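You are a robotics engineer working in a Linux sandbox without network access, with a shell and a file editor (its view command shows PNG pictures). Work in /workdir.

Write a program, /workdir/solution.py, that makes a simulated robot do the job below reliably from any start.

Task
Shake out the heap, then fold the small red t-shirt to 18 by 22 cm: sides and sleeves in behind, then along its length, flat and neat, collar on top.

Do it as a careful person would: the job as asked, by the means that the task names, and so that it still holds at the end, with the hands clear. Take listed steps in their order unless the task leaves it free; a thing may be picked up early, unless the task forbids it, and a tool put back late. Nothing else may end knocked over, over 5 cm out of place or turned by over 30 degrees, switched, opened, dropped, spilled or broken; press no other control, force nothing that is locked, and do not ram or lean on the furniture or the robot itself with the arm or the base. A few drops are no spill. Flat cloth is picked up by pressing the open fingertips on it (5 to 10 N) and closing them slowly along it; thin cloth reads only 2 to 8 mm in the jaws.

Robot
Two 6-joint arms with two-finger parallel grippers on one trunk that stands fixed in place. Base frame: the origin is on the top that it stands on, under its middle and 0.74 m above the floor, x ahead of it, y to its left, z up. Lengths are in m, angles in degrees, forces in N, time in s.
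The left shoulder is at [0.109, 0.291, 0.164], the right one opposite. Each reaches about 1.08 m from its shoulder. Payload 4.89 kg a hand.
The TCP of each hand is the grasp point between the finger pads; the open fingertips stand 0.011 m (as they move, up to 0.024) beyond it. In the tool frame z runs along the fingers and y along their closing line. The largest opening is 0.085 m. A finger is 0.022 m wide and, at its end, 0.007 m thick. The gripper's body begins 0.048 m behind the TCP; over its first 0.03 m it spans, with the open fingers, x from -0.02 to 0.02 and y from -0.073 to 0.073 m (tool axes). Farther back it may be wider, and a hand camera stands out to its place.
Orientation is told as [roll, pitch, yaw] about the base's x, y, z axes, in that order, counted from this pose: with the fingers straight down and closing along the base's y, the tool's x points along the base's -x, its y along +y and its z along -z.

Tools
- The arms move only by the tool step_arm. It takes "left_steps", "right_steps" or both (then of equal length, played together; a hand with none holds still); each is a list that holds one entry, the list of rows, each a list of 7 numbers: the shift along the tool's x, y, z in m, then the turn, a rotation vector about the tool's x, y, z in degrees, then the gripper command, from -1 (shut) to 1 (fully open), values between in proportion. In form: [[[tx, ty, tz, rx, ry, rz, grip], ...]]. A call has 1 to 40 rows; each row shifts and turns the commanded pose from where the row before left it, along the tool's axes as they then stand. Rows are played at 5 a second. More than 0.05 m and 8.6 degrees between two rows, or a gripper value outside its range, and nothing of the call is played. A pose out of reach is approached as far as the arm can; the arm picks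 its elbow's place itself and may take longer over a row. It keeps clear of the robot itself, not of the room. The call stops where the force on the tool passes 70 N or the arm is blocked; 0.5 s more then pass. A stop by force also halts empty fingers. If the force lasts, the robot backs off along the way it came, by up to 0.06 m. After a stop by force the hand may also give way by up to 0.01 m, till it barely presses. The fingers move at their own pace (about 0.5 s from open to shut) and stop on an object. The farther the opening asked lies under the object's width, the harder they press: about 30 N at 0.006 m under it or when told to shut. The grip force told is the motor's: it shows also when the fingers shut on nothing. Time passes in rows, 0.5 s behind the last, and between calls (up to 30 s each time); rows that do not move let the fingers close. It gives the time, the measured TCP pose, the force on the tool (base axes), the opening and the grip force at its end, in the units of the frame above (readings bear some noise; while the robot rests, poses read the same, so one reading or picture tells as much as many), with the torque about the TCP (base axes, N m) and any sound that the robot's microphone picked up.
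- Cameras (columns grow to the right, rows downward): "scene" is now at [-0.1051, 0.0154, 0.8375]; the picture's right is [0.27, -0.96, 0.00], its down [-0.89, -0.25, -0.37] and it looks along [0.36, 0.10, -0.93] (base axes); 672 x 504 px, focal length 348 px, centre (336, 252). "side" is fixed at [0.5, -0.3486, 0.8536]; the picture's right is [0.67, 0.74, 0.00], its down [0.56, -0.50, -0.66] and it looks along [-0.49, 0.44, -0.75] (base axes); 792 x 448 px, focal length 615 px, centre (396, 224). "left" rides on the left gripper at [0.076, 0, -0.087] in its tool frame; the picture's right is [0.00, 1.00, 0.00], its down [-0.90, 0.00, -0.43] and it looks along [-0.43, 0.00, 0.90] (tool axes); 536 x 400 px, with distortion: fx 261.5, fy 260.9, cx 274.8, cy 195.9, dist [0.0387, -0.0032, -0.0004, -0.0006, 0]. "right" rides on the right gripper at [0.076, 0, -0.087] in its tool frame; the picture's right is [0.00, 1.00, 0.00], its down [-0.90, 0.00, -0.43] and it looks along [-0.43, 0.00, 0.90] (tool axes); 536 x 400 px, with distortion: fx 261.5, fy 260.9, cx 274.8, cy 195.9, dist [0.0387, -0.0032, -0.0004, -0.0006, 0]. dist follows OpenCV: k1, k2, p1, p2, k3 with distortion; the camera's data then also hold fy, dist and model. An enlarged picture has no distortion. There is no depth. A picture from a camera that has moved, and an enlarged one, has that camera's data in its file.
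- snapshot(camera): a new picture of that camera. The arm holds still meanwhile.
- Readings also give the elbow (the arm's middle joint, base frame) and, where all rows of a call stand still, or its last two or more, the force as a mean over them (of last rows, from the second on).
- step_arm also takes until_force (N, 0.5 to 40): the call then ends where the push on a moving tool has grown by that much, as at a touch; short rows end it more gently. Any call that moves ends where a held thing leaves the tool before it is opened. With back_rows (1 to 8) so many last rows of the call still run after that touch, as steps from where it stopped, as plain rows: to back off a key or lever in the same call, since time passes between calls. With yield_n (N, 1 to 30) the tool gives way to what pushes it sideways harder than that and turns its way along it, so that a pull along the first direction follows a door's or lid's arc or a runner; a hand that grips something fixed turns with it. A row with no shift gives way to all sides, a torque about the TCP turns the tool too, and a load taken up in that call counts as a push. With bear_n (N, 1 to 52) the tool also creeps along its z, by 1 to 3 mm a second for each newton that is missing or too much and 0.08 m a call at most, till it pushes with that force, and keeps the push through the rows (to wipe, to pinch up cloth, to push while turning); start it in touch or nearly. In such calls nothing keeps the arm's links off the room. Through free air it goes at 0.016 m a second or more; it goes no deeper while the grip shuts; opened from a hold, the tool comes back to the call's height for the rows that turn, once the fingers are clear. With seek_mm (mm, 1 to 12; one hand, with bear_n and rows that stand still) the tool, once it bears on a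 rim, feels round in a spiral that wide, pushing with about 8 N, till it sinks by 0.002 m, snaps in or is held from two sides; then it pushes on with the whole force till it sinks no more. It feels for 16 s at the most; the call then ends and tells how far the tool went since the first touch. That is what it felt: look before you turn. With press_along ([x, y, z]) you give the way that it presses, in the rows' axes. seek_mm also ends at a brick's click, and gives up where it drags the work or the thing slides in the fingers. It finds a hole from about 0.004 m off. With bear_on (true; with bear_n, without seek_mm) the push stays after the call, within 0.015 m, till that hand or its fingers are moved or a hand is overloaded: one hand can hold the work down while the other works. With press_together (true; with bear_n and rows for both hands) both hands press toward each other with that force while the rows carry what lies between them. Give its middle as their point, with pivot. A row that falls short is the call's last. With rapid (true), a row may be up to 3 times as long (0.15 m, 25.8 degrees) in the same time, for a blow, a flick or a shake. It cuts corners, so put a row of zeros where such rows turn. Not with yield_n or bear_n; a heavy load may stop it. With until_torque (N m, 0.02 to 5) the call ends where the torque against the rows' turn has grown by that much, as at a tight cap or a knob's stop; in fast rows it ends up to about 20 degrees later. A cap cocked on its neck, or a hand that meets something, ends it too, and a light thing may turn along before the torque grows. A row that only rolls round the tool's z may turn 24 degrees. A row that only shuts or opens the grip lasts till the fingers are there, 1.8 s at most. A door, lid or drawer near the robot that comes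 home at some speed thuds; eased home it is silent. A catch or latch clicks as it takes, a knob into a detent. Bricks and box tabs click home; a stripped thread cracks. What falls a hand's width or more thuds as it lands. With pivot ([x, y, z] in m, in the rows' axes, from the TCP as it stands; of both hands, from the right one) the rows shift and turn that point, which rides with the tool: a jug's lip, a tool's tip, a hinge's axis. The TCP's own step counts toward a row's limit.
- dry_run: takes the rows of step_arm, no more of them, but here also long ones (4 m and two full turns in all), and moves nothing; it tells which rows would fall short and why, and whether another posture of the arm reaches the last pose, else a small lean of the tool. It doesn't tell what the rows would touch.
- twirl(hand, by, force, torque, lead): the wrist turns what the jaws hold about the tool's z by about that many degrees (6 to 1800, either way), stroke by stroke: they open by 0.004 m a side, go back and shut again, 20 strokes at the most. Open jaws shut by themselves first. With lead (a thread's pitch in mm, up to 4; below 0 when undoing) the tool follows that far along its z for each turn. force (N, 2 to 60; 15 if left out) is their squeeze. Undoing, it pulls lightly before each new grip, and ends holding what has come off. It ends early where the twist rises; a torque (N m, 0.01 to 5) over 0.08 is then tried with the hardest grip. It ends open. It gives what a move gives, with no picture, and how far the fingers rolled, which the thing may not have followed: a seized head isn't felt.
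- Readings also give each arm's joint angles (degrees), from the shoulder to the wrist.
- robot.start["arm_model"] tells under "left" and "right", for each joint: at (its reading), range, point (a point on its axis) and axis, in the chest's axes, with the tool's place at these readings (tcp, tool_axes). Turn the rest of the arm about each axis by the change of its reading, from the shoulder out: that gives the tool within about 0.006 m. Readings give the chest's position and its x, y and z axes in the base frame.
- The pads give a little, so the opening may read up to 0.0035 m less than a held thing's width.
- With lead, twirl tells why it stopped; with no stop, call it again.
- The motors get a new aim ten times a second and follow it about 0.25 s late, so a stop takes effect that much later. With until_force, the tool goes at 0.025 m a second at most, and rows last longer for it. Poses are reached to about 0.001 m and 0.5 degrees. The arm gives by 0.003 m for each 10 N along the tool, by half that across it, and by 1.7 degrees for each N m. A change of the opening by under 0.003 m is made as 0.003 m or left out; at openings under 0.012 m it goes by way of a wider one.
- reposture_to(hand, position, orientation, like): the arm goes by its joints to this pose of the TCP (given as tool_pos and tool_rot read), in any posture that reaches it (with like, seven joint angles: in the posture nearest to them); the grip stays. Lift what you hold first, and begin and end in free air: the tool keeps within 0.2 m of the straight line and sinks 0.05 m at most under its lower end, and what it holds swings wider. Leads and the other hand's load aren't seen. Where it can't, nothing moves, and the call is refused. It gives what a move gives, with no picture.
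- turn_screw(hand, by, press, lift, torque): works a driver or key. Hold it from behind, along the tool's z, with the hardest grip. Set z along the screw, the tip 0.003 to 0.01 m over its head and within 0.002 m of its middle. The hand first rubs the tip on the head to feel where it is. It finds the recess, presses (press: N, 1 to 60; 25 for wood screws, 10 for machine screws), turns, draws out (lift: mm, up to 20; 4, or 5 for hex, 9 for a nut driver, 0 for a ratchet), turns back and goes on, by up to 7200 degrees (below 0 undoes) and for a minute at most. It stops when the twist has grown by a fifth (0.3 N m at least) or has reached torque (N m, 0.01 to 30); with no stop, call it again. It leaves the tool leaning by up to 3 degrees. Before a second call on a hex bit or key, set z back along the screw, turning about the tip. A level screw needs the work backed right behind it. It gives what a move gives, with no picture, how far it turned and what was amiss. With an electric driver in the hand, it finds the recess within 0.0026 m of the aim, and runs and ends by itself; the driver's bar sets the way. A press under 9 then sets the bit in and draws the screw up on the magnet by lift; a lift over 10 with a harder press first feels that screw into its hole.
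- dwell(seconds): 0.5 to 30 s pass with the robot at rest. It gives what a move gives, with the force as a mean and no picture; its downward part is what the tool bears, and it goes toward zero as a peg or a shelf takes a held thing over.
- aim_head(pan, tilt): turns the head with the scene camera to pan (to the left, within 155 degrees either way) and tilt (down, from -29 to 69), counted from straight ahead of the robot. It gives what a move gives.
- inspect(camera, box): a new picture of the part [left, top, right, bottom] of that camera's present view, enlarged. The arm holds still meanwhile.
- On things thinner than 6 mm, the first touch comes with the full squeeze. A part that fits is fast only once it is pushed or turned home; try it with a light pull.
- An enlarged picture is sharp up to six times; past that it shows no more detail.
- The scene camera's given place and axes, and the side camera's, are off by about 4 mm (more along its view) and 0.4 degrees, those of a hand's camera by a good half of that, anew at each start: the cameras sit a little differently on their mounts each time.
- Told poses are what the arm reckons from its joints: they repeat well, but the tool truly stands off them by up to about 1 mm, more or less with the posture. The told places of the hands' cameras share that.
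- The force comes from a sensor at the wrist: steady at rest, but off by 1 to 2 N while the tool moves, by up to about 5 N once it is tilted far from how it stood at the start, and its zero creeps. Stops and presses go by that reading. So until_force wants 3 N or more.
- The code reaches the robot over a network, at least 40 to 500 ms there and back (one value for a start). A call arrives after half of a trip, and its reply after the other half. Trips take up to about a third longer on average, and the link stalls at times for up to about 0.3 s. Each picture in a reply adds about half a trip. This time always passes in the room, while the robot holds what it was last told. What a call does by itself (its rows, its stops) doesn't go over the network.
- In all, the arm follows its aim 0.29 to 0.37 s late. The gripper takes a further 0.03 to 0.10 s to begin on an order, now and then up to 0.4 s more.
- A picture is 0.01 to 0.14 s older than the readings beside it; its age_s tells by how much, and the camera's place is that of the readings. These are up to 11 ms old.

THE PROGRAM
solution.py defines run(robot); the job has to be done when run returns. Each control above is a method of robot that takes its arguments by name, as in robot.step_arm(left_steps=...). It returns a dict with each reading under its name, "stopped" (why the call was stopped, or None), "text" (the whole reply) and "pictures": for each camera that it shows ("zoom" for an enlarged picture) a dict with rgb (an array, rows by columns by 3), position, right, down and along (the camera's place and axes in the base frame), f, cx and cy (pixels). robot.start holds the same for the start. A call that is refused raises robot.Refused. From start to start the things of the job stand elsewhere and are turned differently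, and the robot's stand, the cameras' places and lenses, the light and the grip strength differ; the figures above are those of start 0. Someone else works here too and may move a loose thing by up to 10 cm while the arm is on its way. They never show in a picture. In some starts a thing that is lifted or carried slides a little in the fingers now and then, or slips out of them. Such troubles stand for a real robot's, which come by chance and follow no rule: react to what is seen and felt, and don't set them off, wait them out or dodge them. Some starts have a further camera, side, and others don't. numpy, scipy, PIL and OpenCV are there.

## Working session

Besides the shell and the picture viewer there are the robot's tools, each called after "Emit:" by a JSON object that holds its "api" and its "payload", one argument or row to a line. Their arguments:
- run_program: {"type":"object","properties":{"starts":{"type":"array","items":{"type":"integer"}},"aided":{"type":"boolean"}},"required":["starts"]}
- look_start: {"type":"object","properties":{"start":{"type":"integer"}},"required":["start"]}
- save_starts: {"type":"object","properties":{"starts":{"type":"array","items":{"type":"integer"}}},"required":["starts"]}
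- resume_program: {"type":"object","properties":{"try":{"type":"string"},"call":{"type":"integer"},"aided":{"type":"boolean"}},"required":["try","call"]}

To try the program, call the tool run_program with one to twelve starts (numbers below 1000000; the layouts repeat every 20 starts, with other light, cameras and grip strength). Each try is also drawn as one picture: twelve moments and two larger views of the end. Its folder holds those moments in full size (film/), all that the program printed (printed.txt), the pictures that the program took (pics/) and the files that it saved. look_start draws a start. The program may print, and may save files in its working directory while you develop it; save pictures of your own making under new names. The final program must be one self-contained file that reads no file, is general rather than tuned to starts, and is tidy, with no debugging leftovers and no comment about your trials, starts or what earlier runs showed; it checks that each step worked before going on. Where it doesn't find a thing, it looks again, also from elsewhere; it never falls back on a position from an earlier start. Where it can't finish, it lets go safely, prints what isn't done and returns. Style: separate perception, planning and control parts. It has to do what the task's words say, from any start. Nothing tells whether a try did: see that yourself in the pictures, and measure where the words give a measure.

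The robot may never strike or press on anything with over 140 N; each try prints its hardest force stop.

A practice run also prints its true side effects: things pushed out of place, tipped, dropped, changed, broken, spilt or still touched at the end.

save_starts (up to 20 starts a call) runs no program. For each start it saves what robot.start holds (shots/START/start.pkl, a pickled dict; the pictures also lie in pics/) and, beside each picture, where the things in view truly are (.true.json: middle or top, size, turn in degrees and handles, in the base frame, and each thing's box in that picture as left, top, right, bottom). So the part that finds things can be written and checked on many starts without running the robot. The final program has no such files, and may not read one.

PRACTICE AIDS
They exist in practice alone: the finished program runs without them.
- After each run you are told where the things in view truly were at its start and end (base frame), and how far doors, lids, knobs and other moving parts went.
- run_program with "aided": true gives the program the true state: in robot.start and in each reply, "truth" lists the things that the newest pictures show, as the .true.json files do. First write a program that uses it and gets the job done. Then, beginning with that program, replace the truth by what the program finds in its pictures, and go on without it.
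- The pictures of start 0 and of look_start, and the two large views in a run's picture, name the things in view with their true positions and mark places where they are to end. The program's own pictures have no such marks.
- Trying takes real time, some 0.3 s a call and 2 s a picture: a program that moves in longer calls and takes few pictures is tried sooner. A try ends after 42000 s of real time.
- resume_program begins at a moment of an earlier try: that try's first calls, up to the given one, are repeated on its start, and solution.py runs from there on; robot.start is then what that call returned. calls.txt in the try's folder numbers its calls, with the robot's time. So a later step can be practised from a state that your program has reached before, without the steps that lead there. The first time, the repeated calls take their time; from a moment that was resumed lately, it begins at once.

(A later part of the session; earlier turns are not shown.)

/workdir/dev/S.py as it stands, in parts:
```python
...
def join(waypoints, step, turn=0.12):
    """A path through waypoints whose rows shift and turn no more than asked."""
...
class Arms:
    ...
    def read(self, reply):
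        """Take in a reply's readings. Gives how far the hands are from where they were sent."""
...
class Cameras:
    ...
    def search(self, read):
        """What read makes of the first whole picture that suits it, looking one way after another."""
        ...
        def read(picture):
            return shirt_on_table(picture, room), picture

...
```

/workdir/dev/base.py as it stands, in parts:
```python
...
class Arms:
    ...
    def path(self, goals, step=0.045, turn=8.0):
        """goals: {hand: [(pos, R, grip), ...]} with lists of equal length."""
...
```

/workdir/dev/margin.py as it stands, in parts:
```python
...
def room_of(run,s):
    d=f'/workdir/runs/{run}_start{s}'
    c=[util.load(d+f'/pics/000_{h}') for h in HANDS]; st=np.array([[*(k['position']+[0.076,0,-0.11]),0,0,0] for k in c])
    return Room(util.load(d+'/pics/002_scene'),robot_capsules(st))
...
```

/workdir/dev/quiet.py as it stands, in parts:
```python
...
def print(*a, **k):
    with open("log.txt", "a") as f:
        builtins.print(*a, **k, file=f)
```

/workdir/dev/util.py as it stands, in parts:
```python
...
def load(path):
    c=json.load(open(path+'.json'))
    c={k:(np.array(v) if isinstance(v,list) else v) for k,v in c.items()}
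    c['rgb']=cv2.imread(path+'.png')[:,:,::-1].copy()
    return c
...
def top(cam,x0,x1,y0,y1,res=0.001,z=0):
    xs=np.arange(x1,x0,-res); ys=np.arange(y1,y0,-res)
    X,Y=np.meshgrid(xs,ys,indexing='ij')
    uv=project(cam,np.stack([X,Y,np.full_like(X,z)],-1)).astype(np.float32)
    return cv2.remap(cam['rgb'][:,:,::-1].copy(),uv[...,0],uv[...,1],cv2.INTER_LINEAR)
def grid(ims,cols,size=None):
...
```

View /workdir/dev/v.jpg

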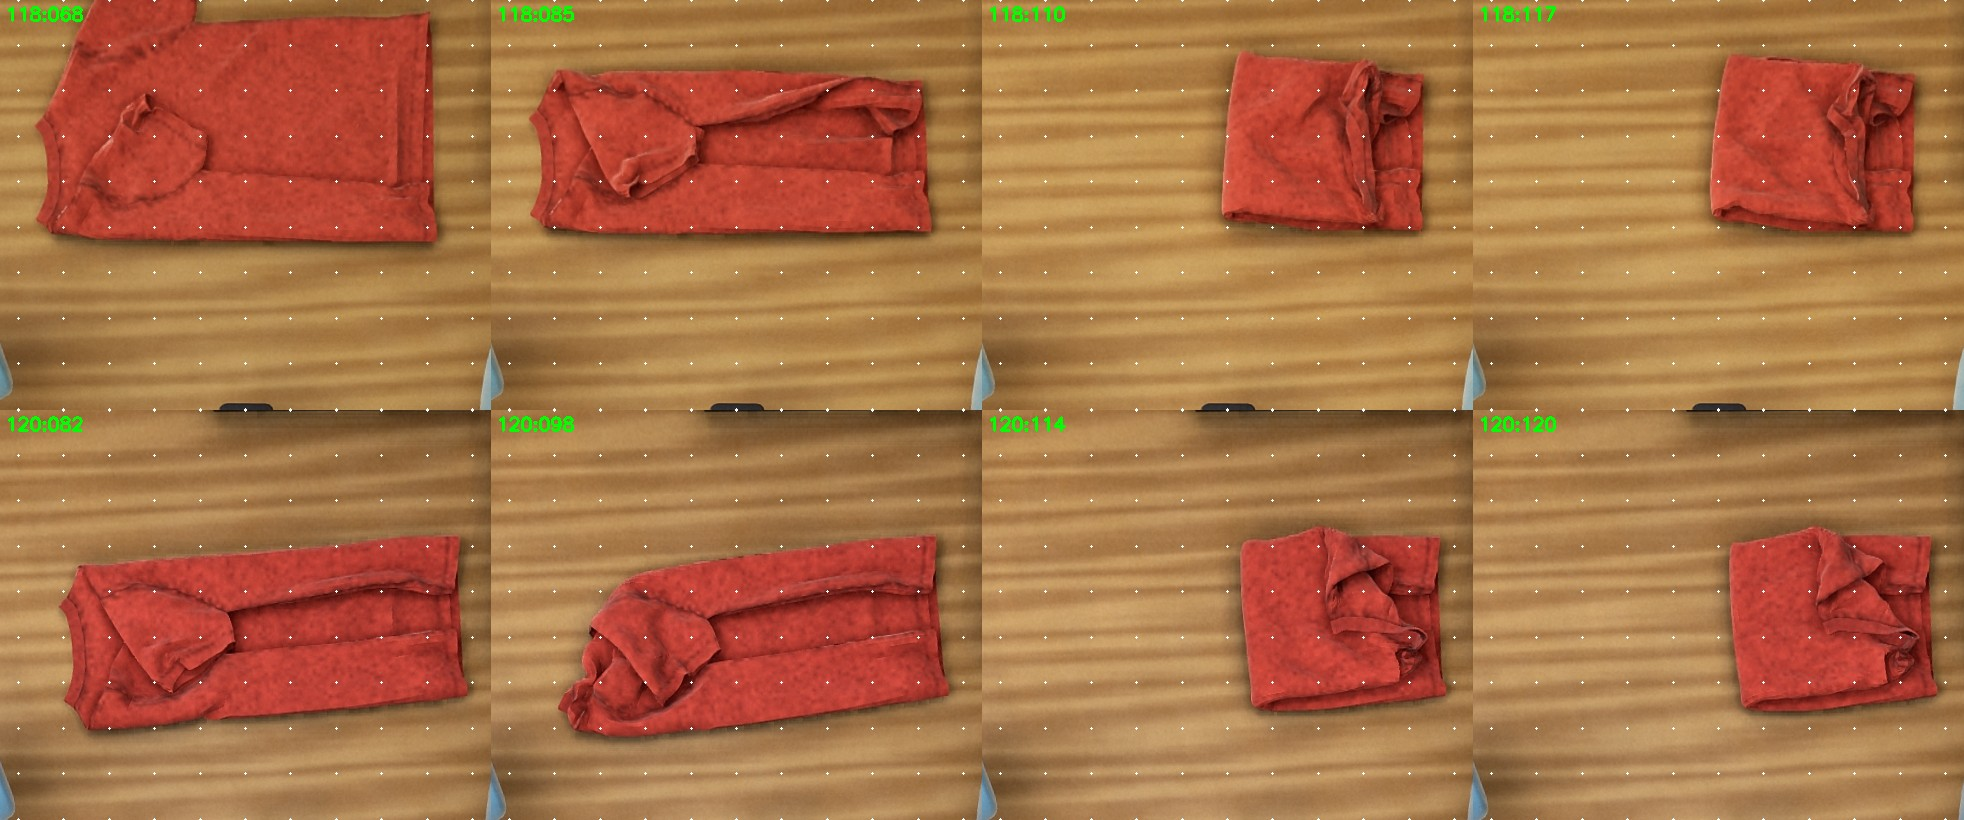

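```bash
cd /workdir && ls runs | cut -d_ -f1 | sort | uniq -c | tr '\n' ' '; ls dev; cat dev/S.py dev/build.sh dev/mk.sh; cat > dev/pinches.py <<'EOF'
import sys,glob,re
for run in sys.argv[1].split(','):
  for d in sorted(glob.glob(f'/workdir/runs/{run}_start*'),key=lambda d:int(d.split('start')[-1])):
    try: L=[l for l in open(d+'/log.txt').read().split('\n') if 'TRUTH' not in l and 'DBG' not in l]
    except: continue
    out=[]
    for i,l in enumerate(L):
        if "'bear_n': 6" in l:
            j=i+1
            while not L[j].startswith('#'): j+=1
            try: w=[re.search(r'w (\S+) (\S+)',L[j+k]).groups() for k in (1,2)]
            except: continue
            out.append('/'.join('%.1f(%d)'%(1000*float(a),float(b)) for a,b in w))
        if l.startswith('look_for'): out.append('|')
        if l.startswith('hanging'): out.append('^')
        if l.startswith('Trying'): out.append('TRY:'+l[14:30])
        if l.startswith('Setback'): out.append('SET:'+l[9:30])
    print(d.split('/')[-1],' '.join(out))
EOF
python dev/pinches.py 018,019,020,021,022,023,032
```

```text
      1 003       4 004       1 005      12 006      12 007       4 008      12 009      12 010       1 011       1 012      12 013      12 014      12 015      12 018       1 019       1 020       1 021      12 022      12 023      12 024       1 025       1 026       1 027       1 028       1 029       1 030       1 031      12 032 S.py
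base.py
build.sh
canfold.py
clean_024.py
common.py
common2.py
dbg.py
e1.py
e2.py
e3.py
e4.py
e5.py
e6.py
e7.py
e8.py
edges.py
ends.py
fars.py
finals.py
hang.py
hump.py
ids.py
kin.py
last.py
log.py
margin.py
mk.sh
mock0.py
mock1.py
peek.py
pinches.py
pw.py
pz.py
quiet.py
r1.py
r20.py
r21.py
r21v.py
r22.py
res.sh
rv.py
sh.py
sheet.py
sizes.py
sleeves.py
stage.py
starts0.jpg
starts1.jpg
starts2.jpg
starts3.jpg
t_blk.py
t_dry.py
t_feas.py
t_fit.py
t_lay.py
t_mc.py
t_neck.py
t_room.py
t_room2.py
t_room3.py
t_rp.py
t_sh.py
t_top.py
tail13.py
tap.py
tops.py
util.py
v.jpg
v1.jpg
v13.py
v14.py
v15.py
v16.py
v17.py
v18.py
v19.py
v2.jpg
widths.py
x1.py
x2.py
zooms.py
zs.py
"""Shake out a heaped red t-shirt and fold it to 18 by 22 cm with two arms.

Perception turns pictures into top views of the table and reads the shirt's
outline in them. Planning chooses grips and hand paths that keep clear of the
robot and the room. Control plays them and checks the readings. The job puts
the steps in order and looks at the result of each before it goes on.

A hand's state is (x, y, z, roll, pitch, yaw) in m and rad: the point between
its shut fingertips and its orientation. Both hands make an array (2, 6), left
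first, and a path is an array (rows, 2, 6).
"""
import contextlib
import functools
import itertools
import math
from collections import namedtuple

import cv2
import numpy as np
from scipy.ndimage import gaussian_filter1d, map_coordinates
from scipy.spatial import cKDTree
from scipy.spatial.transform import Rotation

FOLDED_WIDTH, FOLDED_LENGTH = 0.18, 0.22
HANDS = ("left", "right")
UP = np.array([0.0, 0.0, 1.0])


class Setback(Exception):
    """A step did not work as planned."""


class Slip(Setback):
    """The cloth has left a hand."""


def unit(vector):
    return vector / np.maximum(np.linalg.norm(vector, axis=-1, keepdims=True), 1e-9)


def across(direction):
    """The level direction a quarter turn to the left of the given one."""
    return np.array([-direction[1], direction[0]])


def heading(direction):
    return math.atan2(direction[1], direction[0])


def wrap(angle):
    return (angle + math.pi) % (2 * math.pi) - math.pi


# --------------------------------------------------------------------------
# Perception
# --------------------------------------------------------------------------

def project(picture, points):
    """Pixel columns and rows of base-frame points; far outside if not ahead of the camera."""
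    ray = np.asarray(points, float) - picture["position"]
    depth = ray @ picture["along"]
    ahead = depth > 0.02
    depth = np.where(ahead, depth, 1.0)
    x, y = ray @ picture["right"] / depth, ray @ picture["down"] / depth
    if "dist" in picture:
        k1, k2, p1, p2, k3 = picture["dist"]
        r2 = np.minimum(x * x + y * y, 2.5)
        scale = 1 + r2 * (k1 + r2 * (k2 + r2 * k3))
        x, y = (x * scale + 2 * p1 * x * y + p2 * (r2 + 2 * x * x),
                y * scale + 2 * p2 * x * y + p1 * (r2 + 2 * y * y))
    pixels = np.stack([picture["cx"] + picture["f"] * x,
                       picture["cy"] + picture.get("fy", picture["f"]) * y], -1)
    return np.where(ahead[..., None], pixels, -1e4)


def is_red(rgb):
    r, g, b = np.moveaxis(cv2.GaussianBlur(rgb, (0, 0), 0.8).astype(np.float32), -1, 0)
    return (r > 35) & (g < 0.56 * r) & (g - b < 0.27 * (r - b))


def disc(radius):
    return cv2.getStructuringElement(cv2.MORPH_ELLIPSE, (2 * radius + 1, 2 * radius + 1))


def largest_part(mask):
    count, labels, stats, _ = cv2.connectedComponentsWithStats(mask.astype(np.uint8))
    if count < 2:
        return np.zeros(mask.shape, bool)
    return labels == 1 + np.argmax(stats[1:, cv2.CC_STAT_AREA])


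class Grid:
    """Square cells on a plane, by default the table top; rows run along its first axis."""

    def __init__(self, low, high, cell, origin=(0, 0, 0.004), axes=((1, 0, 0), (0, 1, 0))):
        self.low, self.cell = np.array(low, float), cell
        first, second = (np.arange(a, b, cell) for a, b in zip(low, high))
        self.places = np.stack(np.meshgrid(first, second, indexing="ij"), -1)
        self.points = np.asarray(origin, float) + self.places @ np.asarray(axes, float)

    def draw(self, picture, image=None):
        """The picture (or an image of the same size) as it falls on the plane."""
        pixels = project(picture, self.points).astype(np.float32) - 0.5
        image = picture["rgb"] if image is None else image
        return cv2.remap(np.ascontiguousarray(image), pixels, None, cv2.INTER_LINEAR)

    def seen(self, picture, hidden=None):
        free = np.ones(picture["rgb"].shape[:2], bool) if hidden is None else ~hidden
        return self.draw(picture, free.astype(np.uint8) * 255) > 250

    def sample(self, image, places):
        index = np.moveaxis((np.asarray(places) - self.low) / self.cell, -1, 0)
        return map_coordinates(image, index, order=1, mode="nearest")


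def robot_shadow(picture, capsules):
    """Mask of the picture's pixels that the robot itself covers."""
    mask = np.zeros(picture["rgb"].shape[:2], np.uint8)
    for start, end, radius in capsules:
        centres = np.linspace(start, end, 24)
        depths = (centres - picture["position"]) @ picture["along"]
        for pixel, depth in zip(project(picture, centres), depths):
            if depth > 0.1:
                size = picture["f"] * (1.25 * radius + 0.008) / depth
                cv2.circle(mask, (int(pixel[0]), int(pixel[1])), int(size), 1, -1)
    return mask.astype(bool)


class Room:
    """The table's far and right edges, where walls are taken to stand, and the things on it."""

    THING_HEIGHT = 0.10

    def __init__(self, picture, capsules):
        self.grid = grid = Grid((-0.3, -0.8), (1.0, 0.8), 0.004, origin=(0, 0, 0))
        rgb = grid.draw(picture)
        seen = grid.seen(picture, robot_shadow(picture, capsules))
        x, y = np.moveaxis(grid.places, -1, 0)
        red = is_red(rgb)
        colour = cv2.GaussianBlur(rgb.astype(np.float32), (0, 0), 1.0)
        light = colour.sum(-1) + 1
        warmth = (colour[..., 0] - colour[..., 2]) / light
        bare = seen & ~red & (np.abs(x - 0.3) < 0.2) & (np.abs(y) < 0.25)
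        wood = seen & (warmth > 0.68 * np.median(warmth[bare])) & (light > 100)
        wood = largest_part(cv2.morphologyEx(wood.astype(np.uint8), cv2.MORPH_OPEN, disc(2)))
        if wood.sum() * grid.cell ** 2 < 0.15:
            raise Setback("the table is not in view")
        ahead, beside = wood & (np.abs(y - 0.1) < 0.3), wood & (x < 0.05)
        self.far = np.percentile(np.where(ahead, x, -1).max(0)[ahead.any(0)], 75)
        self.right = min(np.percentile(np.where(beside, y, 1).min(1)[beside.any(1)], 15), -0.51)
        near_cloth = cv2.dilate(largest_part(red).astype(np.uint8), disc(8)).astype(bool)
        dark = (light < 0.66 * np.median(light[bare])) & seen & ~near_cloth
        dark &= (x > 0.22) & (x < self.far - 0.012) & (y > self.right + 0.012) & (y < 0.42)
        dark = cv2.morphologyEx(dark.astype(np.uint8), cv2.MORPH_OPEN, disc(2))
        _, labels, stats, _ = cv2.connectedComponentsWithStats(cv2.morphologyEx(dark, cv2.MORPH_CLOSE, disc(7)))
        large = (labels > 0) & (stats[labels, cv2.CC_STAT_AREA] * grid.cell ** 2 > 0.001)
        # A thing's lit parts look like the table, so all that lies behind a dark part counts as taken.
        self.things = np.maximum.accumulate(large, axis=0).astype(np.uint8)
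        self.distance = grid.cell * (cv2.distanceTransform(1 - self.things, cv2.DIST_L2, 5).clip(0, 200)
                                     - cv2.distanceTransform(self.things, cv2.DIST_L2, 5))

    def thing_gap(self, points):
        """Distance from base-frame points to the nearest thing on the table."""
        aside = self.grid.sample(self.distance, points[..., :2])
        return np.maximum(aside, points[..., 2] - self.THING_HEIGHT)


class Frame:
    """Places on the table told as (along, to the left) from an origin."""

    def __init__(self, origin, along):
        self.origin, self.along, self.left = origin, along, across(along)

    def place(self, along, left):
        return self.origin + along * self.along + left * self.left

    def measure(self, places):
        return (places - self.origin) @ self.along, (places - self.origin) @ self.left


def evenly_spaced(line, step):
    walked = np.r_[0, np.cumsum(np.linalg.norm(np.diff(line, axis=0), axis=1))]
    return np.stack([np.interp(np.arange(0, walked[-1], step), walked, column) for column in line.T], -1)


Corner = namedtuple("Corner", "place outward")


class Outline:
    """The cloth's outline on a plane: a ring of evenly spaced points, the cloth on its left."""

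    STEP = 0.002

    def __init__(self, grid, mask):
        mask = cv2.morphologyEx(mask.astype(np.uint8), cv2.MORPH_CLOSE, disc(2))
        mask = largest_part(cv2.morphologyEx(mask, cv2.MORPH_OPEN, disc(1)))
        if mask.sum() * grid.cell ** 2 < 0.004:
            raise Setback("the shirt is not in view")
        contours, _ = cv2.findContours(mask.astype(np.uint8), cv2.RETR_EXTERNAL, cv2.CHAIN_APPROX_NONE)
        self.grid = grid
        self.mask = cv2.drawContours(np.zeros(mask.shape, np.uint8), contours, 0, 1, -1).astype(bool)
        self.inside = grid.places[self.mask]
        self.area = len(self.inside) * grid.cell ** 2
        self.centre = self.inside.mean(0)
        ring = gaussian_filter1d(grid.low + grid.cell * contours[0][:, 0, ::-1], 1.5, axis=0, mode="wrap")
        if np.sum(ring[:, 0] * np.roll(ring[:, 1], -1) - ring[:, 1] * np.roll(ring[:, 0], -1)) < 0:
            ring = ring[::-1]
        self.ring = evenly_spaced(np.vstack([ring, ring[:1]]), self.STEP)

    def corners(self, reach=0.022, least_turn=math.radians(40)):
        """The places where the outline turns outward sharply, and at least its four sharpest bends."""
        span = int(reach / self.STEP)
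        before = unit(self.ring - np.roll(self.ring, span, 0))
        after = unit(np.roll(self.ring, -span, 0) - self.ring)
        turn = np.arctan2(before[:, 0] * after[:, 1] - before[:, 1] * after[:, 0], (before * after).sum(1))
        peak = np.max([np.roll(turn, k) for k in range(-span, span + 1)], 0)
        least_turn = min(least_turn, np.sort(turn[turn == peak])[-4:][0])
        return [Corner(self.ring[i], unit(before[i] - after[i]))
                for i in np.flatnonzero((turn == peak) & (turn >= least_turn))]

    def edge(self, frame, way, at):
        """How far the cloth reaches from a frame's origin in one way, on the line through a place."""
        on_line = np.abs((self.ring - at) @ across(way)) < 0.006
        if not on_line.any():
            raise Setback("the shirt's edge is not where it should be")
        reach = (self.ring[on_line] - frame.origin) @ way
        return reach[reach > reach.max() - 0.012].mean()

    def match(self, shape, along):
        """The frame, turned about this way, in which a shape best follows the ring, and the misfit left."""
        model = evenly_spaced(np.array(shape), self.STEP) @ [1, 1j]
        ring, tree = self.ring @ [1, 1j], cKDTree(self.ring)
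        pieces = ring[(np.arange(0, len(ring), 2)[:, None] + np.arange(len(model))) % len(ring)]
        for narrowed in (40, 40, 10, 10) + (1,) * 12:
            turns = np.exp(1j * np.angle(pieces @ (model - model.mean()).conj()))
            origins = pieces.mean(1) - turns * model.mean()
            placed = origins[:, None] + turns[:, None] * model
            misfits = np.sqrt(np.mean(np.abs(placed - pieces) ** 2, 1))
            misfits += np.abs(turns - complex(*along)) > 0.8
            best = np.argsort(misfits)[:narrowed]
            pieces = ring[tree.query(np.stack([placed[best].real, placed[best].imag], -1))[1]]
        origin, turn = origins[best[0]], turns[best[0]]
        return Frame(np.array([origin.real, origin.imag]), np.array([turn.real, turn.imag])), misfits[best[0]]


def red_outline(picture, grid):
    return Outline(grid, grid.draw(picture, is_red(picture["rgb"]).astype(np.uint8) * 255) > 127)


def shirt_on_table(picture, room):
    outline = red_outline(picture, Grid((-0.1, room.right), (room.far + 0.02, 0.55), 0.0015))
    pixels = project(picture, np.column_stack([outline.ring, np.zeros(len(outline.ring))]))
    if (pixels < 4).any() or (pixels > np.array(picture["rgb"].shape[1::-1]) - 4).any():
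        raise Setback("the shirt is only partly in view")
    return outline


def hanging_length(picture, state):
    """How far the cloth hangs down between the hands."""
    height = state[:, 2].mean()
    grid = Grid((-0.35, 0.0), (0.35, height + 0.02), 0.0015, origin=np.r_[state[:, :2].mean(0), 0],
                axes=(np.r_[unit(state[0, :2] - state[1, :2]), 0], UP))
    return height - red_outline(picture, grid).ring[:, 1].min()


def dark_lines(picture, frame, low, high):
    """A millimetre grid on a part of a frame, and how much darker than around it the cloth is there."""
    grid = Grid(low, high, 0.001, origin=np.r_[frame.origin, 0.004], axes=(np.r_[frame.along, 0], np.r_[frame.left, 0]))
    light = np.log(grid.draw(picture)[..., 0].astype(np.float32) + 1)
    return grid, cv2.GaussianBlur(light, (0, 0), 4) - cv2.GaussianBlur(light, (0, 0), 1)


def front_seam(picture, neck):
    """How clearly the deep, dark seam of the front's collar shows below a neck."""
    grid, dark = dark_lines(picture, neck, (-0.11, -0.09), (0.0, 0.09))
    across_neck = np.linspace(-0.8, 0.8, 50)
    arcs = [np.column_stack([-0.008 - depth * (1 - across_neck ** 2) ** 0.75 + skew * across_neck,
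                             middle + half * across_neck])
            for depth, half, middle, skew in itertools.product(
                np.arange(0.044, 0.072, 0.002), (0.057, 0.06, 0.063, 0.066),
                np.arange(-0.009, 0.01, 0.003), (-0.004, 0, 0.004))]
    return grid.sample(dark.clip(-0.05, 0.05), np.array(arcs)).mean(1).max()


def sleeve_end(outline, body, side):
    """The outer end of the sleeve on one side (1: left, -1: right) of a body frame."""
    along, left = body.measure(outline.ring)
    tip = outline.ring[np.argmax(np.where(along > 0.2, side * left + 0.3 * along, -1))]
    around = outline.inside[np.linalg.norm(outline.inside - tip, axis=1) < 0.035]
    return Corner(tip, unit(tip - around.mean(0)))


class Shirt:
    """What an outline and its picture tell of an unfolded shirt; body runs from the hem's middle to the neck."""

    HEM_SHAPE = [(0.18, 0.154), (0, 0.154), (0, -0.154), (0.18, -0.154)]

    def __init__(self, outline, picture, likely_along):
        fits = [outline.match(self.HEM_SHAPE, way)
                for way in (likely_along, across(likely_along), -across(likely_along), -likely_along)]
< truncated lines 384-1193 >
...sweep_off(path[-SWEEP_ROWS:], 0.03)
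        self.likely_along = CROSSWISE if abs(bar_angle(path[-1])) < 1 else LENGTHWISE
        self.misses = 0

    def lift_by_corners(self):
        pairs = corner_grips(self.outline, self.last_held, self.depth)[self.misses // 4:]
        path = first_possible(lambda grips: plan_pinch(grips, lambda pinch, _: lift_path(pinch), self.room), pairs)
        path, _ = self.take(path, LIFT_OPENING, 0.015)
        older_first = np.argsort(hung_by(path[0, :, :2], self.last_held))
        length = self.shake(path, 0.54)
        wishes = crosswise_lays(self.arms.state, length, self.room)
        if hand_span(self.arms.state) < 0.36 and length > 0.33:
            angles = (math.pi / 2, -math.pi / 2)
            wishes = lengthwise_lays(self.arms.state, angles, min(length, 0.45), self.room) + wishes
        self.lay(wishes)
        self.last_held = self.last_held[older_first]

    def lift_by_hem(self, hem, turn_over):
        path = plan_pinch(hem_grips(self.outline, hem, self.depth),
                          lambda pinch, _: hem_carry(pinch, hem, turn_over, self.room), self.room)
        path, _ = self.take(path, LIFT_OPENING, 0.005)
        length = self.shake(path, HEM_SPAN + 0.04)
        angles = [hem_lay_angle(path[0], hem, turn_over)]
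        self.lay(lengthwise_lays(self.arms.state, angles, SHIRT_LENGTH, self.room)
                 + crosswise_lays(self.arms.state, length, self.room))

    def draw_out_sleeves(self, body):
        path = first_possible(
            lambda way: plan_pinch(sleeve_strokes(self.outline, body, self.room, heading(way)), stroke_path, self.room),
            (body.left, body.along))
        self.arms.stroke(self.touch(path, 0.0, 0.015))

    def can_fold(self, body):
        try:
            for _, choose in FOLDS:
                plan_fold(choose(self.outline, body, self.room, 0), self.room)
        except Setback:
            return False
        return True

    def shake_out(self):
        """Lift, shake and lay the shirt till it lies open on its front. Gives its body frame."""
        lifts_before, hem_tries, smoothings = self.lifts, 0, 0
        self.misses = 0
        while self.misses < 10:
            shirt, shaken = self.look_at_shirt(), self.lifts > lifts_before
            if shaken and shirt.is_face_down and shirt.sleeve_reach < SLEEVE_OUT - 0.015:
                with contextlib.suppress(Setback):
                    self.draw_out_sleeves(shirt.body)
                shirt = self.look_at_shirt()
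            if shaken and shirt.is_face_down:
                lies_well = shirt.is_smooth and shirt.body.along @ LENGTHWISE > 0.97
                if (lies_well or smoothings >= 2 or self.lifts >= MOST_LIFTS) and self.can_fold(shirt.body):
                    return shirt.body
                smoothings += 1
            if self.lifts >= MOST_LIFTS:
                break
            if shirt.is_open and not self.misses:
                hem_tries = 0
            try:
                if shirt.hem_is_spread and hem_tries < 3:
                    hem_tries += 1
                    self.lift_by_hem(shirt.hem, turn_over=not shirt.is_face_down)
                else:
                    hem_tries = 0
                    self.lift_by_corners()
            except Setback as setback:
                print("Trying again:", setback)
                self.misses += 1
                self.let_go()
        raise Setback("the shirt could not be laid open")

    def carry_over(self, fold):
        """Take a flap over its line; if it slips on the way there, take it back."""
        path, twice = self.take(plan_fold(fold, self.room), fold.opening, 0.015)
        arch, sweep = np.split(shortened(path, fold) if twice else path, [-SWEEP_ROWS])
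        try:
            for part in np.split(arch[1:], [len(arch) // 3]):
                self.arms.carry(part)
        except Slip as slip:
            if self.arms.row_of(arch) < 0.75 * len(arch):
                self.arms.play_on(np.concatenate([arch[:0:-1], [raised(arch[0], 0.006)]]))
                self.arms.sweep_off(with_sweep(self.arms.state[None], -fold.inward, 0.005)[1:], 0.03)
                raise Setback("the cloth has slipped") from slip
            self.arms.play_on(arch)
        self.arms.sweep_off(sweep, 0.016 + fold.sweep / 4)
        self.arms.play(unhook_path(self.arms.state, fold, self.room)[1:])

    def look_for(self, ring, body, tolerance):
        """Look for a shirt with this outline, wherever it now lies. Gives its body frame."""
        self.look()
        shape = np.column_stack(body.measure(np.vstack([ring, ring[:1]])))
        body, misfit = self.outline.match(shape, body.along)
        if misfit > tolerance:
            raise Setback("the shirt has not the shape that it should have")
        return body

    def fold(self, choose, body):
        """Make one fold and check it. Gives the body frame as it then lies."""
        for self.misses in range(4):
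            fold, ring = choose(self.outline, body, self.room, self.depth), self.outline.ring
            try:
                self.carry_over(fold)
            except Setback as setback:
                print("Trying again:", setback)
                self.let_go()
                body = self.look_for(ring, body, 0.018)
            else:
                return self.look_for(ring[(ring - fold.line) @ fold.inward > 0], body, 0.014)
        raise Setback("the cloth could not be taken over the fold")

    def pat_flat(self, body):
        """Press the folded shirt down. Gives the body frame as it then lies."""
        try:
            path = pat_path(self.arms.state, Frame(self.outline.centre, body.along), self.room)
            self.arms.travel(path[0], self.room, PAT_OPENING)
            self.arms.play(path[1:])
        except Setback as setback:
            print("Not patted flat all over:", setback)
        return self.look_for(self.outline.ring, body, 0.014)

    def check_packet(self, body):
        width, length, filled = packet_size(self.outline, body)
        width, length = width - SEEN_SIDES[0], length - SEEN_SIDES[1]
        size = f"{100 * width:.1f} by {100 * length:.1f} cm"
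        if max(abs(width - FOLDED_WIDTH), abs(length - FOLDED_LENGTH)) > SIZE_TOLERANCE or filled < 0.85:
            raise Setback(f"the packet measures {size} and fills {filled:.0%} of that")
        if creased_share(self.picture, self.outline, body) > 0.03:
            raise Setback("the packet's top is not smooth")
        print("The shirt is folded to", size)

    def attempt(self):
        self.left_to_do = ["shake out"] + [name for name, _ in FOLDS]
        body = self.shake_out()
        for _, choose in FOLDS:
            del self.left_to_do[0]
            body = self.fold(choose, body)
        self.check_packet(self.pat_flat(body))


def run(robot):
    try:
        job = Job(robot)
    except Setback as setback:
        print("Nothing is done:", setback)
        return
    for _ in range(4):
        try:
            return job.attempt()
        except Setback as setback:
            print("Setback:", setback)
            with contextlib.suppress(Setback):
                job.let_go()
                job.park()
        if job.lifts >= MOST_LIFTS:
            break
    print("Not done:", ", ".join(job.left_to_do))
#!/bin/bash
# build.sh extra files...  -> solution.py (dev build); no arguments: the final file
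cd /workdir; cat src/p0.py src/p1.py src/p2a.py src/p2b.py src/p3.py src/p4.py > dev/S.py
if [ $# = 0 ]; then cp dev/S.py solution.py; else cat dev/S.py dev/quiet.py dev/ids.py "$@" > solution.py; fi
#!/bin/bash
# mk.sh "starts face0" "starts face1" [pattern]
export OMP_NUM_THREADS=1; P=${3:-'Trying\|Setback\|folded\|FAILED\|Not done'}
(cd /tmp/m0; rm -f log.txt; FACE=0 python3 /workdir/dev/mock1.py $1; grep "$P" log.txt) > /tmp/o0 2>&1 &
(cd /tmp/m1; rm -f log.txt; FACE=1 python3 /workdir/dev/mock1.py $2; grep "$P" log.txt) > /tmp/o1 2>&1; wait; cat /tmp/o0 /tmp/o1 | cut -c1-260
018_start20 2.8(33)/4.0(21) ^ 3.2(23)/2.8(34) ^ 2.8(32)/2.4(32) | 3.2(30)/2.4(32) | TRY:a hand has pinch | |
018_start21 3.1(29)/3.1(41) ^ 3.1(40)/2.7(40) ^ 2.4(41)/3.1(40) ^ 2.7(19)/2.4(40) | 2.4(25)/2.4(26) | |
018_start22 3.2(13)/4.0(30) ^ 3.5(11)/3.2(30) ^ 2.9(30)/3.2(30) | 3.2(24)/2.4(30) | TRY:a hand has pinch | |
018_start23 4.0(23)/3.6(36) ^ 2.9(35)/3.2(36) ^ 2.9(36)/3.2(21) ^ 3.2(36)/2.0(35) | 2.9(36)/3.2(25) | TRY:a hand has pinch | TRY:a hand has pinch | |
018_start24 3.3(34)/3.7(35) ^ 3.3(14)/3.3(34) ^ 3.3(34)/2.2(32) | 3.3(29)/3.7(28) | |
018_start25 4.4(20)/3.6(31) ^ 3.2(31)/3.6(19) ^ 4.0(31)/3.6(12) ^ 2.7(22)/2.4(22) | 3.2(25)/3.6(27) | |
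018_start26 3.5(24)/3.9(25) ^ 3.9(6)/3.1(23) ^ 2.7(39)/2.7(38) ^ 3.1(39)/3.1(38) | 2.7(36)/2.3(32) | TRY:a hand has pinch | |
018_start27 3.1(29)/3.9(18) ^ 3.1(11)/2.8(29) ^ 3.1(26)/2.5(19) | 2.5(27)/2.8(23) | TRY:the cloth has sl | |
018_start28 3.6(31)/3.9(19) ^ 3.3(30)/2.7(31) ^ 3.3(32)/3.9(20) ^ 3.6(21)/2.4(32) | 3.6(3)/2.7(31) | |
018_start29 3.6(34)/3.3(44) ^ 3.3(31)/3.3(29) ^ 3.3(44)/3.3(27) ^ 2.4(32)/2.4(35) | 2.7(29)/3.3(34) | |
018_start30 3.6(24)/3.6(24) ^ 3.2(24)/3.2(8) ^ 3.2(24)/3.2(22) | 2.4(20)/2.8(16) | |
018_start31 3.6(10)/3.6(29) ^ 3.6(19)/3.1(19) ^ 2.9(14)/3.1(6) ^ 3.6(29)/2.3(26) | 5.2(2)/3.1(29) | |
019_start27 
020_start27 3.9(30)/3.6(12)
021_start27 
022_start32 2.8(35)/3.7(35) ^ 3.7(35)/3.2(36) ^ 3.9(24)/2.3(21) | 2.8(21)/2.8(35) | 3.2(12)/3.7(35) |
022_start33 3.2(26)/4.1(34) ^ 3.2(28)/3.2(27) ^ 2.7(42)/2.4(44) | 2.7(37)/2.4(30) | 3.2(44)/3.5(17) |
022_start34 3.9(40)/3.3(41) ^ 3.3(27)/3.3(40) ^ 3.6(12)/3.3(25) ^ 2.7(40)/2.4(40) | 6.3(5)/2.4(39) | 3.3(40)/2.7(40) |
022_start35 3.2(21)/3.6(21) ^ 3.2(18)/3.6(16) ^ 3.2(21)/2.7(14) | 8.4(2)/5.3(2) | 3.6(22)/0.4(1) 3.6(22)/7.1(14) |
022_start36 3.2(23)/3.5(26) ^ 3.5(14)/3.5(14) ^ 2.7(36)/2.5(34) | 2.7(23)/2.5(33) | 6.7(4)/2.7(11) |
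022_start37 4.4(22)/3.7(21) ^ 4.1(7)/3.7(7) ^ 3.7(8)/2.7(21) ^ 4.1(18)/2.7(10) | 2.7(21)/2.4(19) | 3.7(21)/3.1(21) |
022_start38 3.5(41)/3.5(32) ^ 3.2(25)/2.7(28) ^ 2.7(32)/2.5(42) | 2.7(36)/2.7(37) | 2.0(41)/0.0(7) 2.0(41)/3.5(41) |
022_start39 4.4(24)/4.0(19) ^ 3.6(10)/3.2(31) ^ 3.6(19)/3.2(32) ^ 4.7(20)/2.1(32) | 2.9(20)/2.9(20) | 3.2(31)/4.0(9) |
022_start40 3.6(18)/4.8(18) ^ 3.6(8)/3.2(28) ^ 3.2(27)/3.2(27) | 3.6(25)/2.7(26) | 2.0(12)/2.4(11) |
022_start41 4.0(28)/3.6(28) ^ 3.3(28)/3.3(26) ^ 4.0(9)/3.6(11) ^ 3.6(25)/2.3(29) | 2.3(20)/7.3(3) | 3.6(29)/4.0(11) |
022_start42 3.2(26)/4.4(31) ^ 2.7(40)/2.7(39) ^ 2.7(28)/2.4(36) | 2.7(31)/2.4(39) | 3.6(12)/2.0(20) |
022_start43 3.5(29)/3.5(29) ^ 2.7(44)/3.2(44) ^ 2.7(43)/3.2(30) ^ 3.2(40)/2.4(33) | 2.4(32)/2.4(31) | 3.2(29)/1.9(22) |
023_start44 3.2(43)/3.5(31) ^ 2.9(43)/2.9(42) TRY:what was held ha 3.2(11)/2.4(42) ^ 3.5(30)/3.5(42) ^ 6.7(4)/3.5(15) ^ 2.9(42)/3.2(43) ^ 2.9(42)/3.5(30) ^ 7.7(5)/3.2(42) | 2.4(39)/1.9(37) | 2.4(13)/3.2(19) |
023_start45 3.3(38)/3.3(38) ^ 3.6(26)/3.3(39) ^ TRY:what was held ha 3.6(30)/3.3(31) ^ 5.1(38)/3.3(16) ^ 3.3(38)/5.7(29) ^ 3.9(12)/3.9(24) ^ 4.8(26)/3.3(28) ^ 3.3(39)/3.3(17) ^ 2.7(38)/3.3(39) | 2.4(38)/2.1(24) | 3.6(38)/3.3(38) |
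023_start46 4.4(25)/4.0(26) ^ 3.2(35)/3.2(35) TRY:what was held ha 4.4(35)/4.0(21) ^ 2.9(35)/3.2(35) ^ TRY:the hands cannot TRY:the hands cannot TRY:the hands cannot 3.2(35)/4.4(25) ^ 7.5(5)/2.3(35) | 7.2(4)/2.9(33) | 2.9(36)/3.6(35) |
023_start47 3.3(29)/3.6(29) TRY:what was held ha 8.3(18)/5.0(20) ^ 3.6(29)/4.0(10) ^ 4.3(29)/3.6(20) ^ 3.6(18)/2.3(29) | 3.6(22)/2.6(19) | 2.6(10)/3.3(8) |
023_start48 3.5(16)/3.1(40) ^ 6.6(4)/3.5(12) TRY:what was held ha 3.5(40)/3.5(16) ^ 3.1(40)/3.1(40) ^ 2.7(30)/2.3(31) | 2.7(32)/2.3(37) | 3.1(11)/2.0(40) |
023_start49 3.5(24)/3.5(25) TRY:what was held ha 4.8(25)/4.5(24) ^ 3.8(15)/5.8(16) ^ 7.7(18)/3.8(25) ^ 6.1(17)/3.5(24) ^ 2.6(23)/2.6(24) | 3.5(20)/2.9(24) | SET:the hands cannot reac 3.8(24)/3.5(25) ^ 5.8(15)/2.9(11) ^ 3.8(25)/3.5(25) ^ 3.8(16)/3.8(17) ^ SET:the shirt could not b
023_start50 3.3(38)/3.3(38) ^ 3.3(23)/2.7(39) ^ 2.4(27)/2.4(28) | 2.1(32)/2.4(37) | 3.3(38)/0.0(25) SET:what was held has lef 3.3(15)/3.6(29) ^ 3.3(38)/3.6(25) ^ 2.7(17)/3.9(38) ^ 2.1(18)/3.6(25) ^ 3.3(25)/5.1(26) ^ 2.7(25)/3.3(23) ^ 3.3(17)/3.9(12) ^ SET:the shirt could not b
023_start51 4.4(39)/3.2(39) ^ 3.6(13)/3.2(26) ^ 3.6(39)/3.2(30) ^ 2.9(29)/2.3(29) TRY:the cloth has sl | 4.0(32)/3.6(38) | 3.2(30)/3.2(25) | 2.3(15)/1.2(2) TRY:the cloth has sl | 3.6(12)/4.4(39) |
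023_start52 2.8(31)/4.5(19) ^ 3.1(31)/3.6(13) ^ 3.9(24)/2.5(25) | 3.1(30)/3.6(29) TRY:the cloth has sl | 2.8(31)/3.6(30) | 3.9(25)/3.9(9) | SET:the packet measures 2 3.9(32)/5.3(22) ^ 8.4(3)/3.9(32) ^ 4.5(31)/2.8(19) ^ 2.8(8)/3.6(31) ^ 3.6(32)/3.9(20) ^ 3.9(11)/3.1(31) ^ 2.8(19)/3.6(24) ^ SET:the shirt could not b
023_start53 3.6(15)/3.9(43) ^ 3.6(10)/2.7(26) ^ 2.4(43)/2.4(36) | 2.4(41)/2.4(34) | 2.7(22)/1.5(38) TRY:the cloth has sl SET:the shirt's edge is n 5.1(30)/3.6(44) ^ TRY:the hands cannot TRY:the hands cannot 4.5(37)/5.7(35) ^ 3.6(17)/5.1(30) ^ 3.6(43)/6.9(5) ^ 3.3(31)/3.6(28) ^ 3.6(26)/2.7(43) ^ 2.7(44)/2.4(33) | 2.7(43)/2.4(43) | 2.7(20)/3.6(19) |
023_start54 4.0(31)/3.6(27) ^ 3.3(41)/3.3(40) ^ 3.6(25)/3.3(40) ^ 3.3(40)/2.3(40) | 2.3(40)/2.3(33) | 2.6(40)/3.6(40) | SET:FORCED RESTART 5.0(28)/2.6(19) ^ 5.6(24)/3.3(40) ^ 3.6(40)/4.0(41) ^ 4.0(14)/4.0(14) ^ 2.0(37)/3.6(31) ^ 2.6(21)/2.3(25) ^ 3.3(40)/2.3(40) | 3.3(29)/2.3(39) | 3.3(40)/3.6(40) |
023_start55 3.6(15)/4.7(17) ^ 4.0(5)/4.0(6) ^ TRY:what was held ha 3.6(21)/4.7(20) ^ 4.3(21)/4.0(7) ^ 7.2(2)/3.6(14) | 3.2(17)/3.2(17) | 3.2(5)/4.0(21) |
032_start112 3.6(13)/3.6(25) ^ 2.9(42)/2.9(42) ^ 2.9(41)/2.4(26) | 2.4(30)/2.4(42) | 1.9(42)/2.9(13) | |
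032_start113 4.0(23)/3.2(22) ^ 3.6(8)/3.6(5) ^ 3.6(21)/2.4(22) | 7.2(3)/7.2(3) | 8.0(2)/3.2(22) | |
032_start114 4.0(42)/2.8(42) ^ 3.1(30)/3.1(30) ^ 3.7(31)/2.8(43) ^ 2.5(42)/2.8(32) | 2.8(40)/3.1(38) | 1.9(42)/2.8(12) | |
032_start115 3.6(27)/3.1(26) ^ 3.1(9)/3.6(10) ^ 5.9(3)/2.8(22) | 3.6(26)/2.8(17) | 3.6(26)/3.1(8) | |
032_start116 3.8(5)/3.2(21) ^ 3.5(20)/3.5(7) ^ 3.2(15)/2.4(20) | 3.2(14)/2.8(21) | 2.8(3)/2.8(7) | |
032_start117 3.1(21)/3.1(31) ^ 3.1(29)/3.1(34) ^ 3.1(34)/3.1(34) ^ 3.5(34)/2.3(35) | 2.7(32)/2.3(30) | 7.0(3)/3.5(14) | |
032_start118 3.2(17)/2.8(42) ^ 2.8(42)/2.8(42) ^ 3.6(42)/2.4(42) | 3.2(42)/3.2(42) | 2.8(42)/0.0(35) 2.8(43)/3.6(42) | |
032_start119 3.5(27)/3.5(43) ^ 3.5(10)/3.2(43) ^ 3.2(43)/3.2(43) ^ 2.4(41)/2.4(43) | 3.2(41)/3.8(43) | 2.4(18)/2.8(16) | |
032_start120 3.7(16)/3.7(23) ^ 2.8(38)/3.2(22) ^ 3.2(34)/3.2(31) | 2.3(36)/2.3(38) | 3.7(38)/1.2(2) TRY:the cloth has sl | 4.4(39)/6.9(23) | |
032_start121 4.0(31)/3.5(32) ^ 3.2(31)/3.5(11) ^ 3.5(31)/3.5(31) ^ 7.7(3)/2.4(21) | 3.5(29)/2.4(24) | 4.0(9)/4.0(32) | |
032_start126 4.0(32)/3.1(32) ^ 3.1(26)/3.1(27) ^ 2.8(27)/4.0(29) ^ 4.0(30)/2.5(27) | 4.0(27)/3.1(42) | 2.5(26)/2.8(41) | |
032_start129 4.0(31)/3.2(30) ^ 3.2(18)/4.0(9) ^ 3.6(31)/4.0(31) ^ 2.8(30)/7.6(3) | 3.6(18)/3.6(22) | 2.4(13)/4.0(10) | |
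```

```bash
cd /workdir && cat dev/util.py; ls runs/032_start118/pics | tail -32 | tr '\n' ' '; sed -n 1,5p runs/032_start118/calls.txt | cut -c1-200; grep -n "FINGERTIP =" src/*.py
```

```text
import json, cv2, numpy as np
def load(path):
    c=json.load(open(path+'.json'))
    c={k:(np.array(v) if isinstance(v,list) else v) for k,v in c.items()}
    c['rgb']=cv2.imread(path+'.png')[:,:,::-1].copy()
    return c
def project(cam,P):
    d=np.asarray(P,float)-cam['position']; z=d@cam['along']
    x=(d@cam['right'])/z; y=(d@cam['down'])/z
    if 'dist' in cam:
        k1,k2,p1,p2,k3=cam['dist']; r2=x*x+y*y; s=1+k1*r2+k2*r2*r2+k3*r2**3
        x,y=x*s+2*p1*x*y+p2*(r2+2*x*x), y*s+p1*(r2+2*y*y)+2*p2*x*y
    return np.stack([cam['cx']+cam['f']*x,cam['cy']+cam.get('fy',cam['f'])*y],-1)
def top(cam,x0,x1,y0,y1,res=0.001,z=0):
    xs=np.arange(x1,x0,-res); ys=np.arange(y1,y0,-res)
    X,Y=np.meshgrid(xs,ys,indexing='ij')
    uv=project(cam,np.stack([X,Y,np.full_like(X,z)],-1)).astype(np.float32)
    return cv2.remap(cam['rgb'][:,:,::-1].copy(),uv[...,0],uv[...,1],cv2.INTER_LINEAR)
def grid(ims,cols,size=None):
    size=size or (ims[0].shape[1],ims[0].shape[0])
    out=[]
    for i in ims:
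        s=min(size[0]/i.shape[1],size[1]/i.shape[0])
        j=cv2.resize(i,None,fx=s,fy=s,interpolation=cv2.INTER_AREA)
        k=np.zeros((size[1],size[0],3),np.uint8); k[:j.shape[0],:j.shape[1]]=j[:size[1],:size[0]]
        out.append(k)
    while len(out)%cols: out.append(np.zeros_like(out[0]))
    return np.vstack([np.hstack(out[i:i+cols]) for i in range(0,len(out),cols)])
020_zoom.json 020_zoom.png 027_zoom.json 027_zoom.png 030_left.json 030_left.png 031_right.json 031_right.png 043_zoom.json 043_zoom.png 050_zoom.json 050_zoom.png 053_left.json 053_left.png 054_right.json 054_right.png 068_zoom.json 068_zoom.png 070_left.json 070_left.png 071_right.json 071_right.png 085_zoom.json 085_zoom.png 089_left.json 089_left.png 090_right.json 090_right.png 110_zoom.json 110_zoom.png 117_zoom.json 117_zoom.png 1 1.4 s aim_head
2 1.8 s snapshot
3 5.0 s step_arm
4 5.5 s inspect
5 10.4 s step_arm
src/p2a.py:9:FINGERTIP = 0.0247
```

```bash
cd /workdir && cat > dev/shoulders.py <<'EOF'
import sys,glob,re; sys.path.insert(0,'/workdir/dev')
from util import *
ims=[]
def one(d):
    L=[l for l in open(d+'/log.txt').read().split('\n') if 'TRUTH' not in l and 'DBG' not in l]
    nlook=0; shot=0; hands=sorted(glob.glob(d+'/pics/*_right.png'))
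    hands=[h for h in hands if not h.split('/')[-1].startswith('000')]
    k=-1
    for i,l in enumerate(L):
        if "'camera': 'right'" in l: k+=1
        if l.startswith('shirt '): nlook=0
        if l.startswith('look_for'): nlook+=1
        if "'bear_n': 6" in l and nlook==2:
            j=i+1
            while not L[j].startswith('#'): j+=1
            res=[]
            for r in (1,2):
                m=re.search(r'(\[.*?\]) (\[.*?\]) F (\[.*?\]) w (\S+) (\S+)',L[j+r]); res.append((eval(m[1]),eval(m[2]),float(m[4]),float(m[5])))
            return hands[k],res
for tag in sys.argv[1].split(','):
    run,s=tag.split('/'); d=f'/workdir/runs/{run}_start{s}'
    f,res=one(d); c=load(f[:-4]); (p,rot,w,g)=res[1]
    R=0.0004; box=(p[0]-0.10,p[0]+0.04,p[1]-0.07,p[1]+0.05)
    im=top(c,*box,R,0.008); gg=im.astype(float); m=((gg[...,1]<0.56*gg[...,2])&(gg[...,2]>35))
    im=np.clip(im*(180/np.median(gg[...,2][m])),0,255).astype(np.uint8)
    yaw=np.radians(rot[2]); cl=np.array([-np.sin(yaw),np.cos(yaw)]); wd=np.array([cl[1],-cl[0]])
    tip=np.array(p[:2])-0.0247*np.sin(np.radians(rot[1]))*np.array([np.cos(yaw),np.sin(yaw)])
    for sg in (1,-1):
        q=[tip+sg*(0.02+a)*cl+b*wd for a,b in ((0,-.011),(0,.011),(.007,.011),(.007,-.011))]
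        cv2.polylines(im,[np.array([[(box[3]-y)/R,(box[1]-x)/R] for x,y in q]).round().astype(np.int32)],True,(255,255,0),1)
    cv2.putText(im,f'{tag} {1000*w:.1f}({g:.0f}) z{1000*p[2]-24.7:.0f}',(3,18),0,0.6,(0,0,0) if w>0.0018 else (255,0,0),2); ims.append(im)
cv2.imwrite('/workdir/dev/v.jpg',grid(ims,int(sys.argv[2])),[1,90])
EOF
python dev/shoulders.py 022/35,022/38,023/50,023/51,023/53,032/118,032/120,022/42,022/43,032/112,032/113,032/114,032/115,032/116,032/117,032/119,032/121,032/126 6
```

```text
(no output)
```

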